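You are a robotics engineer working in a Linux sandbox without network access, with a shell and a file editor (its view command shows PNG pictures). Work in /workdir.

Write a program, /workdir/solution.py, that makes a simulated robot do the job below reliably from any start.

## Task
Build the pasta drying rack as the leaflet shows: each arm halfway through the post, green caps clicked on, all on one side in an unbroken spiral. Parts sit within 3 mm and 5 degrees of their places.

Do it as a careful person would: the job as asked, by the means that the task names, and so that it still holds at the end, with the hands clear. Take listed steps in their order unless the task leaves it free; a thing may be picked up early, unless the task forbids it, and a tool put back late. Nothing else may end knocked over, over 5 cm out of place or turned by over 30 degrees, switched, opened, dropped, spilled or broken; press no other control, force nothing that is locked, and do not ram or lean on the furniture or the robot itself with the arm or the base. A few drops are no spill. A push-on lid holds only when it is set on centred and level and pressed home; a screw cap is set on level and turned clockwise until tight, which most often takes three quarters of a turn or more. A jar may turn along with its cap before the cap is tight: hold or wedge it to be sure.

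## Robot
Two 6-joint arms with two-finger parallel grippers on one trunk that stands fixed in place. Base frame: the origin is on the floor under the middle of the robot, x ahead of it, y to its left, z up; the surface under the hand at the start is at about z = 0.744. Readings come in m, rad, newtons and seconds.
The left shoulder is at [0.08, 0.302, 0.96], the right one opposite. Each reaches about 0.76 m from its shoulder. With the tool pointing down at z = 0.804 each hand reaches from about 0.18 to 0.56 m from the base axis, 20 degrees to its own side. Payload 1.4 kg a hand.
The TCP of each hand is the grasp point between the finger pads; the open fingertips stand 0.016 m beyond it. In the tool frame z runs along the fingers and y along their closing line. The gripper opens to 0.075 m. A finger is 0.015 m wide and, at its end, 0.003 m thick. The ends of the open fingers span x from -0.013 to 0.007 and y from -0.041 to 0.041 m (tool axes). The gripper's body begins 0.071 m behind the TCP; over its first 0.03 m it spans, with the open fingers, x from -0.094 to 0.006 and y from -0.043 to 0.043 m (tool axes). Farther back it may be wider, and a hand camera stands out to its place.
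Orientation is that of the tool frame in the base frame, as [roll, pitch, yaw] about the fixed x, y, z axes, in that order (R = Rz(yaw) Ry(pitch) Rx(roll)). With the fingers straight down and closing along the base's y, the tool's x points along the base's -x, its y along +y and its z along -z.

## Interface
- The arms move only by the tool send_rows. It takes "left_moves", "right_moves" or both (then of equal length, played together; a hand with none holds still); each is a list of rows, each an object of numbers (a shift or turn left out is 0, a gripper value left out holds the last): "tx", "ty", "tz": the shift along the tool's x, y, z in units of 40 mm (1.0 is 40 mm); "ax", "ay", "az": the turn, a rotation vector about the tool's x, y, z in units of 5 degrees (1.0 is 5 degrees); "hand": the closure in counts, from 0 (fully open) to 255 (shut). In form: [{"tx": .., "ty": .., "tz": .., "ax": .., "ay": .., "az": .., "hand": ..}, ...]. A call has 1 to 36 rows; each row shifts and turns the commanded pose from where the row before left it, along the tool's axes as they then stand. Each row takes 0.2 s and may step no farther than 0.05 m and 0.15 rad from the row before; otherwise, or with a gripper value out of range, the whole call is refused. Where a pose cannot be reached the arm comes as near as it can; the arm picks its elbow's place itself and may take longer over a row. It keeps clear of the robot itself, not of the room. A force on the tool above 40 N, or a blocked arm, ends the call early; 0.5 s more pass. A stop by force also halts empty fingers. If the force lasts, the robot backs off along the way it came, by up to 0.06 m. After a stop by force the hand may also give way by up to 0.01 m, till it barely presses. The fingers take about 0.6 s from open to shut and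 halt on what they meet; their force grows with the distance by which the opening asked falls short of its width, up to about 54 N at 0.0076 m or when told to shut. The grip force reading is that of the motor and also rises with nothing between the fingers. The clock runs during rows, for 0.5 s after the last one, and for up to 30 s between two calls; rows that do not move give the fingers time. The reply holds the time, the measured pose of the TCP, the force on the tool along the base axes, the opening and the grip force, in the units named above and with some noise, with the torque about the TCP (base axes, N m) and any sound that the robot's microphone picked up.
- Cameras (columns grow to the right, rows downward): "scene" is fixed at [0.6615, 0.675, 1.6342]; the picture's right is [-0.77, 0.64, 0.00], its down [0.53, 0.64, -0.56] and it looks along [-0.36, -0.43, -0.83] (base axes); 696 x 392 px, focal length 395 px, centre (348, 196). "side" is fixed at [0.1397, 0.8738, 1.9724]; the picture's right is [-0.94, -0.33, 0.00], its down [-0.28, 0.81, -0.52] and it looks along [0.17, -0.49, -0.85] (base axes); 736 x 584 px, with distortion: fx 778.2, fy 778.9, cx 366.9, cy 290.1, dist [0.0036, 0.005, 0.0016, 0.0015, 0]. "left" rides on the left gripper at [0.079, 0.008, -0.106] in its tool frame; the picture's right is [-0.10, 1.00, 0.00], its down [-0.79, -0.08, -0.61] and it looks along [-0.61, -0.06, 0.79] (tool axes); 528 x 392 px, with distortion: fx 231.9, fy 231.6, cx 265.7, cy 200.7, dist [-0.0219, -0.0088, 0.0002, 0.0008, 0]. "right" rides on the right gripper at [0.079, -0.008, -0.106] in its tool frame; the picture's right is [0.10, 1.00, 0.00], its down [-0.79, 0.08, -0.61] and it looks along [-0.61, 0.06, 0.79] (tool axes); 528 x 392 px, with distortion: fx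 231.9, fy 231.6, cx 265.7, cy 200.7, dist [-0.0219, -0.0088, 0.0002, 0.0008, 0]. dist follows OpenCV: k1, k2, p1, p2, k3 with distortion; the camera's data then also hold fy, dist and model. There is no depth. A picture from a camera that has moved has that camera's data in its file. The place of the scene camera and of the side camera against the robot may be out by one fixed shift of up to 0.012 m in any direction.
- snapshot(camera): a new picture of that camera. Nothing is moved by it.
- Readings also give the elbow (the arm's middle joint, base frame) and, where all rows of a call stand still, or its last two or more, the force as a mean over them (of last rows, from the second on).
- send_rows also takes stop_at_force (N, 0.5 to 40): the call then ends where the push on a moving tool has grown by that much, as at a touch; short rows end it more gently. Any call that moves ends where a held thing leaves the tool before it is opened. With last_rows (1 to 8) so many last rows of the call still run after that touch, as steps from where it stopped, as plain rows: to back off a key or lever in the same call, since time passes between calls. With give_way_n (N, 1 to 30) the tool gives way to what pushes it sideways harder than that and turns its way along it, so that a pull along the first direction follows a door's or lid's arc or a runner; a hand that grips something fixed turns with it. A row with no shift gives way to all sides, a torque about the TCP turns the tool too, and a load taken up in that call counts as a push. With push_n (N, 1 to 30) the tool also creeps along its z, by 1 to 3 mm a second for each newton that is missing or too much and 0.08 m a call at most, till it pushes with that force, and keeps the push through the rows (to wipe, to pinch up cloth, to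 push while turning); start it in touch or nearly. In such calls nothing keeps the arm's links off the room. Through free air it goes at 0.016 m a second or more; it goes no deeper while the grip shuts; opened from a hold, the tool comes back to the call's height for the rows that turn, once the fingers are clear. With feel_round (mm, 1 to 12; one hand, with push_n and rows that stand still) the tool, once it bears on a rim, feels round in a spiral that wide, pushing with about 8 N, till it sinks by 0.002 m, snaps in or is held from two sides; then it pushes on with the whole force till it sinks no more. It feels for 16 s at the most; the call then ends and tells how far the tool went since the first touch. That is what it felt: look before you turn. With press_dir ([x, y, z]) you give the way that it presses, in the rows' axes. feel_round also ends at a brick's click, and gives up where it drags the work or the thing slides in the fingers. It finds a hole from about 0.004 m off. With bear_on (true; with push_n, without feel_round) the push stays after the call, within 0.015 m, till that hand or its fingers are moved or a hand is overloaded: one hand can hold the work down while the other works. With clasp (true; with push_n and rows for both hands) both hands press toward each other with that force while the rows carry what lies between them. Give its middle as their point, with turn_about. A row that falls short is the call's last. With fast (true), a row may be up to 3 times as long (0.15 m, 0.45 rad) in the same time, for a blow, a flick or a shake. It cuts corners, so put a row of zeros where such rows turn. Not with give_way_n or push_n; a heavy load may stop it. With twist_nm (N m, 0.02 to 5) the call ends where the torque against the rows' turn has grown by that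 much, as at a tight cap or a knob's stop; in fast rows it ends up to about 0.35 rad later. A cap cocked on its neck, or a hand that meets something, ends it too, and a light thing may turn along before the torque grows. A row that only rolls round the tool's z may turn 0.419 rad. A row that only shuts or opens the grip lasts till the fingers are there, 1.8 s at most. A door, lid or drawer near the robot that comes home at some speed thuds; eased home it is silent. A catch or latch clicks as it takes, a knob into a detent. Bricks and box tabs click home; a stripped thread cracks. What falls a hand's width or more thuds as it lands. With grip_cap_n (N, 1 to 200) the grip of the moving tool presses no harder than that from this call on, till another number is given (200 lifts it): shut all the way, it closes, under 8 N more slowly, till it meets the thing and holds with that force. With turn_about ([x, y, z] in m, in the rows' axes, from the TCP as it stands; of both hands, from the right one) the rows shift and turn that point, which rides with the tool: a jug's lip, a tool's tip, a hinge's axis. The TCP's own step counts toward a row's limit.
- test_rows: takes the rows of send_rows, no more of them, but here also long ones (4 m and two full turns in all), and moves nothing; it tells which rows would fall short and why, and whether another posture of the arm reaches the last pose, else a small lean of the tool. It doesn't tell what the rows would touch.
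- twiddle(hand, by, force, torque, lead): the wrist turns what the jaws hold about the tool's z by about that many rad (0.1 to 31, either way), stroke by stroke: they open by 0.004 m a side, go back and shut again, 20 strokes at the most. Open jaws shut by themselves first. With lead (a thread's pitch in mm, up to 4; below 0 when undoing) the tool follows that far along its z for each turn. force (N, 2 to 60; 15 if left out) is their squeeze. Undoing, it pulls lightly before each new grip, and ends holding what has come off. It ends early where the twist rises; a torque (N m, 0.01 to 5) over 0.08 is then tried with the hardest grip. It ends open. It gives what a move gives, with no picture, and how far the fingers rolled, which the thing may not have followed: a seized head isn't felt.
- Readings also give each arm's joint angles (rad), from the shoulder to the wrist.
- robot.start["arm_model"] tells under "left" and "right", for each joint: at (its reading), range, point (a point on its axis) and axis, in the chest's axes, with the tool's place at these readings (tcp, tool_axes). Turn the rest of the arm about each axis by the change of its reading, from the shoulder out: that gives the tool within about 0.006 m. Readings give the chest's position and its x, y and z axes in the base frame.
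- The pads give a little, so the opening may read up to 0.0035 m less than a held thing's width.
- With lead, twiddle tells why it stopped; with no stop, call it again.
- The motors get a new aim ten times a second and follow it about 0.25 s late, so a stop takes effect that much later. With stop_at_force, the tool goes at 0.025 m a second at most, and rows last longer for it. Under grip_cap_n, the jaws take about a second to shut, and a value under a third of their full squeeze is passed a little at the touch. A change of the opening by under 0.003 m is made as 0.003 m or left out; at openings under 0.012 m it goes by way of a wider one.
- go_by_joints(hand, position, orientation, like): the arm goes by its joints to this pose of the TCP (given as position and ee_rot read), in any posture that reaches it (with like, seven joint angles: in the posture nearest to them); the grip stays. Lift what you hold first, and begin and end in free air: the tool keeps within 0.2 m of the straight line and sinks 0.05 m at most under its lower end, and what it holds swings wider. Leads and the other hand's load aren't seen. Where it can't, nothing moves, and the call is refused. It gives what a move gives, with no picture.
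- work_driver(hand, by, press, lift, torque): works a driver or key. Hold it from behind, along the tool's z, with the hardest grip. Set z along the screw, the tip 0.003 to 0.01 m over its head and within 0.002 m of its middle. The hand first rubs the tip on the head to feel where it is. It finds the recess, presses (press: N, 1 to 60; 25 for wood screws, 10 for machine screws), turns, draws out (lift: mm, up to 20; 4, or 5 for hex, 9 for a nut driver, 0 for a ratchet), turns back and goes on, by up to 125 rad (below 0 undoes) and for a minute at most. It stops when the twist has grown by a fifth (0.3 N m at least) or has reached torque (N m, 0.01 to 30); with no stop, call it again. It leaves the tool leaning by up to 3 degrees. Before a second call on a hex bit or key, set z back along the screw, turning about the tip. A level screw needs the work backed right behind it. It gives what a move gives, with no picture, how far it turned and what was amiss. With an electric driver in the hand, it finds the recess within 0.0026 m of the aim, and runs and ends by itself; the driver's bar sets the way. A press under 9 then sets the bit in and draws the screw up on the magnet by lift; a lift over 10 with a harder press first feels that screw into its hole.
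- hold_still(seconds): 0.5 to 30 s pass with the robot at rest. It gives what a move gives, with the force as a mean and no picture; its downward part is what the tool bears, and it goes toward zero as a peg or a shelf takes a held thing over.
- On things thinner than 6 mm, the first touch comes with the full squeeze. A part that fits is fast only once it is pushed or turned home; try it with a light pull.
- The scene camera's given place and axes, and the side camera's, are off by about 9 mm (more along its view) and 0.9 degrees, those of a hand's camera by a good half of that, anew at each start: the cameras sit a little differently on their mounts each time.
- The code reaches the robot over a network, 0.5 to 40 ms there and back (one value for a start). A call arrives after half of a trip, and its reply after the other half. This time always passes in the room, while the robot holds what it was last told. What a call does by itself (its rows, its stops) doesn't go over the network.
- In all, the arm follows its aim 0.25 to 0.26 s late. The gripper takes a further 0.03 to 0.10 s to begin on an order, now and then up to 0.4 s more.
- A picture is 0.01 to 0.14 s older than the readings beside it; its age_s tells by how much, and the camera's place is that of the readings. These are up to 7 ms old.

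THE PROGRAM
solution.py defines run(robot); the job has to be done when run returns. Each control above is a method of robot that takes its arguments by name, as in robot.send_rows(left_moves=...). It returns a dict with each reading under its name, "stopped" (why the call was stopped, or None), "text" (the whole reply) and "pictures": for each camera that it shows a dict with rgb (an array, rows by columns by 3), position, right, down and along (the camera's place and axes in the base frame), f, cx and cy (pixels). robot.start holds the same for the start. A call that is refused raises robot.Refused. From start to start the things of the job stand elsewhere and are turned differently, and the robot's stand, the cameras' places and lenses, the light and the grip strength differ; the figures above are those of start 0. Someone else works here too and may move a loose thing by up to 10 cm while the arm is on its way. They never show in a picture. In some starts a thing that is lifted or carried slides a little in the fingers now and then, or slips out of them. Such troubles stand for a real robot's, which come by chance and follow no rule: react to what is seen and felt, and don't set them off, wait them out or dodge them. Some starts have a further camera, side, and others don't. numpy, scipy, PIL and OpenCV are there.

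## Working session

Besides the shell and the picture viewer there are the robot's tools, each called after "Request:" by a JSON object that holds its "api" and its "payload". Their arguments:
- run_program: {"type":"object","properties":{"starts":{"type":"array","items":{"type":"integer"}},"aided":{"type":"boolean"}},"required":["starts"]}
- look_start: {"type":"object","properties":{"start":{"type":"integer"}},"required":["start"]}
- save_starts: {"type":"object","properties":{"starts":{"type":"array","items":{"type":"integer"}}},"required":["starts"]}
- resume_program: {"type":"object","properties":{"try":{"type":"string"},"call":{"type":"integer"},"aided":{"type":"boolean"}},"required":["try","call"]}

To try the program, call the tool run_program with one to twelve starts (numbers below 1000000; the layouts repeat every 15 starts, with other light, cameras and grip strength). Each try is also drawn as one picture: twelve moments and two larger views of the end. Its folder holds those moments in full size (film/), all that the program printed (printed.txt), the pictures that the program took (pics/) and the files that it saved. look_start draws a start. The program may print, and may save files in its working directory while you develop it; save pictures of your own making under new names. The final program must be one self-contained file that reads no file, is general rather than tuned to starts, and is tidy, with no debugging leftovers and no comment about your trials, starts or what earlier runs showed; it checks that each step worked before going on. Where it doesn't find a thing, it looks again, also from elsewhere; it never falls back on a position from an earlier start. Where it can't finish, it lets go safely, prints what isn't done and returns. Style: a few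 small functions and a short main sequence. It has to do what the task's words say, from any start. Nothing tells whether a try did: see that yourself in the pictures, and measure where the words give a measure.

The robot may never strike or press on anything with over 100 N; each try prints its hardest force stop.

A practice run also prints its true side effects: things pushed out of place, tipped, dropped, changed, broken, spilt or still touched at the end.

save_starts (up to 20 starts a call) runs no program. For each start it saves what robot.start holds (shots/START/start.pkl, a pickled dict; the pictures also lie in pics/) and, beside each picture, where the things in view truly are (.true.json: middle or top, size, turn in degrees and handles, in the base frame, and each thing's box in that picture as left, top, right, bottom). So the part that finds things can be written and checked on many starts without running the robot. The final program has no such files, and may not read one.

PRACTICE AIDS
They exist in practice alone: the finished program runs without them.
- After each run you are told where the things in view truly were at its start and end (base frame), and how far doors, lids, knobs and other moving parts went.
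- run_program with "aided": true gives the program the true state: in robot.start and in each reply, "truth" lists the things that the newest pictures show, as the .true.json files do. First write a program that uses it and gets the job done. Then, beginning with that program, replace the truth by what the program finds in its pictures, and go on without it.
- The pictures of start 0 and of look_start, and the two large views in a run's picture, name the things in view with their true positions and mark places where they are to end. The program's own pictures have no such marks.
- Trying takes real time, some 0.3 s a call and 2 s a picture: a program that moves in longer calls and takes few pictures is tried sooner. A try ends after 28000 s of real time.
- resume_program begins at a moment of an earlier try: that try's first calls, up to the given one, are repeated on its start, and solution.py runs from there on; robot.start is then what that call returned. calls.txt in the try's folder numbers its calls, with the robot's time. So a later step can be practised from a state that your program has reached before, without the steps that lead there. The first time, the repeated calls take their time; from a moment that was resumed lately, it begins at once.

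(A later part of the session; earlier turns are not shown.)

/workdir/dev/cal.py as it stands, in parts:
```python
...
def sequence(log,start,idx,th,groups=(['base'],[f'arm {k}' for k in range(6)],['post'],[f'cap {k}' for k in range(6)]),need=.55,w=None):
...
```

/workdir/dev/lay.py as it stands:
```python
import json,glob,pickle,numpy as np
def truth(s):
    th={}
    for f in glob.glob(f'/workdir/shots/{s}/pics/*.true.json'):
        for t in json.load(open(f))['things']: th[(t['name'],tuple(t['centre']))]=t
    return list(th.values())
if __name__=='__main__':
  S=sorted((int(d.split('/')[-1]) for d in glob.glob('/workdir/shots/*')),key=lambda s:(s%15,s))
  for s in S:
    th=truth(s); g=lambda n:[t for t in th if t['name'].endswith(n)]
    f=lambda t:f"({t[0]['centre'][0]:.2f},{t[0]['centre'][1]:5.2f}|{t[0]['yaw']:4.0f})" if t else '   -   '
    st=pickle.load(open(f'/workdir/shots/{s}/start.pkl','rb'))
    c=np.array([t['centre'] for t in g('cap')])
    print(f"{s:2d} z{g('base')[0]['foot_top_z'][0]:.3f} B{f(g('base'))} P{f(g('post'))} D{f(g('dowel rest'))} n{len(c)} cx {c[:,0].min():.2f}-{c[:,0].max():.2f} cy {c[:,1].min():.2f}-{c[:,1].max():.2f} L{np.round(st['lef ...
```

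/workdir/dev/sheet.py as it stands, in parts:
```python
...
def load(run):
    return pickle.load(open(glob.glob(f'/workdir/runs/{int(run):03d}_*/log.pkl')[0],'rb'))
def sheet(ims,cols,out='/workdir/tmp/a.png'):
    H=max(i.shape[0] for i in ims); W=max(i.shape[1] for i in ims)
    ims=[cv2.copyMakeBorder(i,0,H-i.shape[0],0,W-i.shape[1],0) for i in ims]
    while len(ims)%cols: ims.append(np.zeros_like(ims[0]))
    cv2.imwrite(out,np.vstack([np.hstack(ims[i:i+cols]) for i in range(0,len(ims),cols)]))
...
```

Request:
{"api": "save_starts", "payload": {"starts": [56,57,58,59,60,61,62,63,64,65,66,67,68,69,70,71,72,73,74,75]}}

```text
shots/56: start.pkl, pics/000_scene.true.json, pics/000_right.true.json, pics/000_left.true.json, pics/000_side.true.json
shots/57: start.pkl, pics/000_scene.true.json, pics/000_right.true.json, pics/000_left.true.json, pics/000_side.true.json
shots/58: start.pkl, pics/000_scene.true.json, pics/000_right.true.json, pics/000_left.true.json, pics/000_side.true.json
shots/59: start.pkl, pics/000_scene.true.json, pics/000_right.true.json, pics/000_left.true.json, pics/000_side.true.json
shots/60: start.pkl, pics/000_scene.true.json, pics/000_right.true.json, pics/000_left.true.json, pics/000_side.true.json
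shots/61: start.pkl, pics/000_scene.true.json, pics/000_right.true.json, pics/000_left.true.json, pics/000_side.true.json
shots/62: start.pkl, pics/000_scene.true.json, pics/000_right.true.json, pics/000_left.true.json, pics/000_side.true.json
shots/63: start.pkl, pics/000_scene.true.json, pics/000_right.true.json, pics/000_left.true.json, pics/000_side.true.json
shots/64: start.pkl, pics/000_scene.true.json, pics/000_right.true.json, pics/000_left.true.json, pics/000_side.true.json
shots/65: start.pkl, pics/000_scene.true.json, pics/000_right.true.json, pics/000_left.true.json, pics/000_side.true.json
shots/66: start.pkl, pics/000_scene.true.json, pics/000_right.true.json, pics/000_left.true.json, pics/000_side.true.json
shots/67: start.pkl, pics/000_scene.true.json, pics/000_right.true.json, pics/000_left.true.json, pics/000_side.true.json
shots/68: start.pkl, pics/000_scene.true.json, pics/000_right.true.json, pics/000_left.true.json, pics/000_side.true.json
shots/69: start.pkl, pics/000_scene.true.json, pics/000_right.true.json, pics/000_left.true.json, pics/000_side.true.json
shots/70: start.pkl, pics/000_scene.true.json, pics/000_right.true.json, pics/000_left.true.json, pics/000_side.true.json
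shots/71: start.pkl, pics/000_scene.true.json, pics/000_right.true.json, pics/000_left.true.json, pics/000_side.true.json
shots/72: start.pkl, pics/000_scene.true.json, pics/000_right.true.json, pics/000_left.true.json, pics/000_side.true.json
shots/73: start.pkl, pics/000_scene.true.json, pics/000_right.true.json, pics/000_left.true.json, pics/000_side.true.json
shots/74: start.pkl, pics/000_scene.true.json, pics/000_right.true.json, pics/000_left.true.json, pics/000_side.true.json
shots/75: start.pkl, pics/000_scene.true.json, pics/000_right.true.json, pics/000_left.true.json, pics/000_side.true.json
```

Request:
{"api": "save_starts", "payload": {"starts": [76,77,78,79,80,81,82,83,84,85,86,87,88,89,90,103,118,133,105,120]}}

```text
shots/76: start.pkl, pics/000_scene.true.json, pics/000_right.true.json, pics/000_left.true.json, pics/000_side.true.json
shots/77: start.pkl, pics/000_scene.true.json, pics/000_right.true.json, pics/000_left.true.json, pics/000_side.true.json
shots/78: start.pkl, pics/000_scene.true.json, pics/000_right.true.json, pics/000_left.true.json, pics/000_side.true.json
shots/79: start.pkl, pics/000_scene.true.json, pics/000_right.true.json, pics/000_left.true.json, pics/000_side.true.json
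shots/80: start.pkl, pics/000_scene.true.json, pics/000_right.true.json, pics/000_left.true.json, pics/000_side.true.json
shots/81: start.pkl, pics/000_scene.true.json, pics/000_right.true.json, pics/000_left.true.json, pics/000_side.true.json
shots/82: start.pkl, pics/000_scene.true.json, pics/000_right.true.json, pics/000_left.true.json, pics/000_side.true.json
shots/83: start.pkl, pics/000_scene.true.json, pics/000_right.true.json, pics/000_left.true.json, pics/000_side.true.json
shots/84: start.pkl, pics/000_scene.true.json, pics/000_right.true.json, pics/000_left.true.json, pics/000_side.true.json
shots/85: start.pkl, pics/000_scene.true.json, pics/000_right.true.json, pics/000_left.true.json, pics/000_side.true.json
shots/86: start.pkl, pics/000_scene.true.json, pics/000_right.true.json, pics/000_left.true.json, pics/000_side.true.json
shots/87: start.pkl, pics/000_scene.true.json, pics/000_right.true.json, pics/000_left.true.json, pics/000_side.true.json
shots/88: start.pkl, pics/000_scene.true.json, pics/000_right.true.json, pics/000_left.true.json, pics/000_side.true.json
shots/89: start.pkl, pics/000_scene.true.json, pics/000_right.true.json, pics/000_left.true.json, pics/000_side.true.json
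shots/90: start.pkl, pics/000_scene.true.json, pics/000_right.true.json, pics/000_left.true.json, pics/000_side.true.json
shots/103: start.pkl, pics/000_scene.true.json, pics/000_right.true.json, pics/000_left.true.json, pics/000_side.true.json
shots/118: start.pkl, pics/000_scene.true.json, pics/000_right.true.json, pics/000_left.true.json, pics/000_side.true.json
shots/133: start.pkl, pics/000_scene.true.json, pics/000_right.true.json, pics/000_left.true.json, pics/000_side.true.json
shots/105: start.pkl, pics/000_scene.true.json, pics/000_right.true.json, pics/000_left.true.json, pics/000_side.true.json
shots/120: start.pkl, pics/000_scene.true.json, pics/000_right.true.json, pics/000_left.true.json, pics/000_side.true.json
```

```bash
cd /workdir && cat > dev/lay2.py <<'E'
from lay import *
import collections
S=sorted((int(d.split('/')[-1]) for d in glob.glob('/workdir/shots/*')),key=lambda s:(s%15,s))
G=collections.OrderedDict()
for s in S:
    th=truth(s); g=lambda n:[t for t in th if t['name'].endswith(n)]
    f=lambda t:f"({t[0]['centre'][0]:.2f},{t[0]['centre'][1]:5.2f}|{t[0]['yaw']:4.0f})" if t else ''
    c=np.array([t['centre'] for t in g('cap')]); r=np.hypot(c[:,0]-.06,c[:,1]-.3)
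    k=f"{s%15} B{f(g('base'))} P{f(g('post'))}"
    e=G.setdefault(k,dict(s=[],D='',r='')); e['s'].append(s)
    if g('dowel rest'): e['D']=f(g('dowel rest'))
    if len(c)==6: e['r']=np.sort(r)[[0,-3,-2,-1]].round(2)
for k,e in G.items(): print(k,'D'+e['D'],e['r'],e['s'])
E
cd dev && python3 lay2.py; du -sh ../shots
```

```text
0 B(0.41, 0.18| -17) P(0.41, 0.34| -95) D(0.41,-0.17| -76) [0.36 0.45 0.51 0.52] [0, 45, 60, 75, 105]
0 B(0.40, 0.03| -17) P(0.40, 0.19| -95) D(0.39,-0.32| -76) [0.27 0.42 0.47 0.53] [30, 90, 120]
1 B(0.48,-0.05|-155) P(0.41, 0.14| -87) D(0.51,-0.37|-105) [0.33 0.49 0.54 0.56] [1, 16]
1 B(0.58, 0.01|-155) P(0.50, 0.20| -87) D [0.37 0.59 0.63 0.67] [31, 46, 61, 76]
2 B(0.57, 0.04|   1) P(0.53, 0.25| -86) D [0.4  0.5  0.55 0.57] [2, 17, 47]
2 B(0.47,-0.01|   1) P(0.43, 0.20| -86) D [0.31 0.41 0.47 0.47] [32, 62, 77]
3 B(0.48, 0.00| -67) P(0.40, 0.23|-104) D(0.41,-0.33| -94) [0.28 0.44 0.5  0.65] [3, 33, 63]
3 B(0.59, 0.04| -67) P(0.50, 0.27|-104) D(0.51,-0.29| -94) [0.36 0.54 0.6  0.76] [18, 48, 78]
4 B(0.56, 0.08|  93) P(0.50, 0.24| -89) D(0.49,-0.20| -86) [0.34 0.5  0.65 0.71] [4, 34, 64, 79]
4 B(0.51, 0.08|  93) P(0.45, 0.25| -89) D(0.44,-0.19| -86) [0.29 0.45 0.6  0.66] [19, 49]
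5 B(0.56, 0.00|  15) P(0.45, 0.23| -93) D [0.4  0.63 0.67 0.71] [5, 20, 65]
5 B(0.52, 0.05|  15) P(0.40, 0.28| -93) D(0.49,-0.30| -96) [0.36 0.59 0.62 0.66] [35, 50]
5 B(0.62,-0.05|  15) P(0.50, 0.18| -93) D [0.45 0.68 0.72 0.77] [80]
6 B(0.47, 0.08|-172) P(0.42, 0.24| -84) D(0.47,-0.27| -71) [0.27 0.4  0.54 0.57] [6, 51]
6 B(0.57, 0.04|-172) P(0.53, 0.20| -84) D [0.35 0.5  0.64 0.68] [21, 36, 66]
6 B(0.61, 0.10|-172) P(0.57, 0.26| -84) D [0.42 0.55 0.69 0.71] [81]
7 B(0.60,-0.09|  82) P(0.53, 0.15| -88) D(0.54,-0.38| -88) [0.37 0.56 0.59 0.64] [7, 22, 37, 52, 67, 82]
8 B(0.57, 0.05|  99) P(0.40, 0.24| -96) D(0.48,-0.28| -98) [0.37 0.47 0.58 0.62] [8, 23, 38, 53, 68, 83]
9 B(0.58,-0.01|  99) P(0.45, 0.20| -83) D [0.38 0.45 0.45 0.5 ] [9, 24, 39, 54, 69, 84]
10 B(0.49,-0.02| -91) P(0.47, 0.27| -76) D(0.41,-0.31| -77) [0.3  0.43 0.47 0.59] [10, 55, 70, 85]
10 B(0.59,-0.08| -91) P(0.56, 0.21| -76) D [0.41 0.52 0.58 0.69] [25]
10 B(0.54,-0.02| -91) P(0.52, 0.26| -76) D(0.47,-0.31| -77) [0.34 0.48 0.52 0.64] [40]
11 B(0.55,-0.08| -95) P(0.45, 0.13|-104) D(0.43,-0.41| -89) [0.41 0.46 0.63 0.65] [11, 26, 41, 56, 71, 86]
12 B(0.62,-0.09|-112) P(0.57, 0.13|-108) D(0.56,-0.39|-102) [0.35 0.5  0.52 0.66] [12, 27, 42, 57, 72, 87]
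13 B(0.46, 0.23|  54) P(0.45, 0.41| -84) D [0.38 0.56 0.58 0.59] [13, 58, 73, 88]
13 B(0.47, 0.04|   9) P(0.60, 0.18|-129) D(0.29,-0.22|-119) [0.55 0.67 0.71 0.73] [28, 43, 103, 133]
13 B(0.43,-0.03|  54) P(0.42, 0.16| -84) D(0.48,-0.34| -74) [0.2  0.48 0.54 0.61] [118]
14 B(0.56, 0.01| -94) P(0.50, 0.20| -76) D(0.50,-0.36|-113) [0.39 0.48 0.53 0.6 ] [14, 59]
14 B(0.51, 0.01| -94) P(0.45, 0.21| -76) D(0.45,-0.35|-113) [0.35 0.45 0.48 0.55] [29, 44, 74, 89]
453M	../shots
```

```bash
cd /workdir
cd dev && cat t2.py | head -50; cat > t5.py <<'E'
from cal import *
import pickle
def data(s):
    log=pickle.load(open(f'/workdir/runs/005_start{s}/log.pkl','rb')); start=pickle.load(open(f'/workdir/runs/005_start{s}/start.pkl','rb'))
    th={(t['name'],tuple(t['centre'])):t for e in log for t in e['truth']}
    return log,start,list(th.values())
if __name__=='__main__':
  ims=[]
  for s in (4,12,5):
    log,start,th=data(s); w,l,pics=sequence(log,start,[4,5,0,2],th,need=.4); print()
    for i in(0,2,4): ims.append(cv2.resize(pics[i].draw,None,fx=.37,fy=.37,interpolation=cv2.INTER_AREA)[:,:640])
  sheet(ims,3)
E
python3 t5.py
```

```text
from cal import *
import sol,collections
R=[]; cur=[]
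LENS=True
def lens(w,p):
    n=p.camera+' lens'
    if n not in w.frames: w.put(n,None,pose(),np.array([.01,.003,.01,.01,.01,0])*LENS)
    f=w.frames[n]; return f,offset(pose(),f.local)+w.error[f.slot]
out0=World.outline
def outline(w,p,names):
    if not hasattr(p,'f0'): p.f0,p.c0,p.d0=p.focal,p.centre,p.distortion
    f,v=lens(w,p); p.focal=p.f0*(1+v[0])*[1,1+v[1]]; p.centre=p.c0+v[2:4]*p.f0; p.distortion=p.d0+[v[4],0,0,0,0]
    cur.clear(); return out0(w,p,names)
def dev(w,p,name,T,eye,pts,out,slope,nr,px,J,seen):
    f,v=lens(w,p); d=px-p.centre; r=(nr*d).sum(1)
    J[:,f.slot]=np.c_[r,nr[:,1]*d[:,1],nr*p.f0,r*((d/p.f0)**2).sum(1),0*r]
    cur.append(np.c_[apply(inv(T),pts)/MM,out@T[:3,:3],norm(slope,axis=1)*MM][seen])
World.outline=outline; World.dev=dev
World.trace=lambda s,p,n,o,m:R.append((p.i,n[0].split()[0],m,np.vstack(cur),p.camera))
def report():
    G=collections.defaultdict(list)
    for i,k,m,d,cam in R:
        for mm,(x,y,z,ox,oy,oz,s) in zip(m,d):
            if abs(mm)>1.8: continue
            r=np.hypot(x,y)
            if k=='base': c='socket' if r<20 else 'top' if z>-.1 else 'bottom' if z<-35.9 else 'vert'
            if k=='post': c=('tenonend' if z<.1-TENON_LENGTH else 'tenonside') if z<-.1 else 'shoulder' if z<1.1 else 'top' if z>POST_TOP-3 else 'side' if abs(oz)<.001 else 'hole'
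            if k=='arm': c='tip' if z>ARM_TIP-2 and oz>.1 else 'shaft' if r<7 else 'head' if abs(oz)<.01 else 'headend' if oz<0 else 'headin'
            if k=='cap': c='side' if abs(oz)<.01 else 'top' if oz>0 else 'bottom'
            if c in('top','tip','headend','headin','bottom') and k!='base': c+='_ax' if abs(oz)>.85 else '_diag'
            G[k,c].append((mm/s,s))
            if c=='hole':
                j=int(round((z-HOLE_HEIGHTS[0])/24)); dz=(z-HOLE_HEIGHTS[j])/HOLE_RADIUS
                if abs(dz)>.7: G[k,f'holez{j}'].append((-mm/s/dz,s))
                else: G[k,f'holeturn'].append((mm/s*np.sign(x*oy-y*ox),s))
    print('; '.join(f'{k[0]}.{k[1]} {np.average(np.array(v)[:,0],weights=np.array(v)[:,1]**2):.2f}({len(v)})' for k,v in sorted(G.items())))
def rms(): return [(n,np.sqrt(np.mean(np.minimum(np.hstack([r[2] for r in R if r[1]==n])**2,1))).round(3).item()) for n in('base','arm','post','cap')]
if __name__=='__main__':
    log=load(3); start=pickle.load(open('/workdir/shots/0/start.pkl','rb'))
    idx=[26,*range(14),23,24,25,29,31]
    for g,LENS in((1,0),(1,1),(1.5,1),(2.2,1)):
        sol.GAMMA=g; R.clear(); w,l,pics=sequence(log,start,idx,log[26]['truth'],need=.3)
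        print(g,rms(),[lens(w,pics[i])[1]*100 for i in(0,5,26)])
        if LENS: report()
base:105/0.86/0.02/0.14 arm 0:347/0.21/-0.39/0.36 post:128/0.94/0.09/0.39 cap 0:39/1.00/-0.29/0.31 base:160/1.00/-0.06/0.23 arm 0:495/0.79/-0.58/0.35 post:169/0.91/-0.03/0.30 cap 0:107/1.00/-0.29/0.24 base:78/0.77/-0.41/0.22 arm 0:425/0.83/-0.47/0.27 post:87/0.63/0.15/0.39 cap 0:64/0.12/-0.28/0.63 base:93/1.00/-0.00/0.23 arm 0:345/0.86/-0.22/0.41 post:73/0.63/-0.03/0.57 cap 0:57/0.75/-0.40/0.36 
base:112/0.98/0.06/0.24 arm 0:338/0.99/-0.27/0.25 post:86/0.64/0.22/0.37 cap 0:36/0.83/-0.44/0.33 base:137/0.83/-0.00/0.30 arm 0:676/0.99/0.02/0.25 post:126/0.94/0.08/0.34 cap 0:53/0.92/-0.40/0.29 base:63/0.48/-0.16/0.57 arm 0:112/0.27/-0.18/0.79 post:13/0.00/nan/nan cap 0:67/0.00/nan/nan base:64/0.98/-0.33/0.26 arm 0:284/0.91/-0.04/0.33 post:85/0.69/-0.18/0.44 cap 0:66/0.83/-0.60/0.31 
base:81/1.00/-0.02/0.18 arm 0:217/0.29/-0.20/0.34 post:104/0.91/-0.11/0.48 cap 0:67/1.00/-0.44/0.21 base:96/0.97/-0.60/0.21 arm 0:236/0.91/-0.48/0.29 post:145/0.86/-0.06/0.36 cap 0:107/1.00/-0.28/0.20 base:61/0.70/-0.32/0.22 arm 0:307/0.86/-0.44/0.28 post:93/0.61/0.07/0.60 cap 0:48/0.23/-0.15/0.66 base:52/0.77/-0.08/0.24 arm 0:251/0.73/0.04/0.45 post:87/0.25/-0.30/0.71 cap 0:42/0.00/nan/nan /workdir/dev/cal.py:11: RuntimeWarning: Mean of empty slice.
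  print(f'{names[0]}:{len(miss)}/{self.match:.2f}/{miss[g].mean():.2f}/{miss[g].std():.2f}',end=' ')
numpy/_core/_methods.py:144: RuntimeWarning: invalid value encountered in scalar divide
  ret = ret.dtype.type(ret / rcount)
numpy/_core/_methods.py:222: RuntimeWarning: Degrees of freedom <= 0 for slice
  ret = _var(a, axis=axis, dtype=dtype, out=out, ddof=ddof,
numpy/_core/_methods.py:180: RuntimeWarning: invalid value encountered in divide
  arrmean = um.true_divide(arrmean, div, out=arrmean,
numpy/_core/_methods.py:214: RuntimeWarning: invalid value encountered in scalar divide
  ret = ret.dtype.type(ret / rcount)
```

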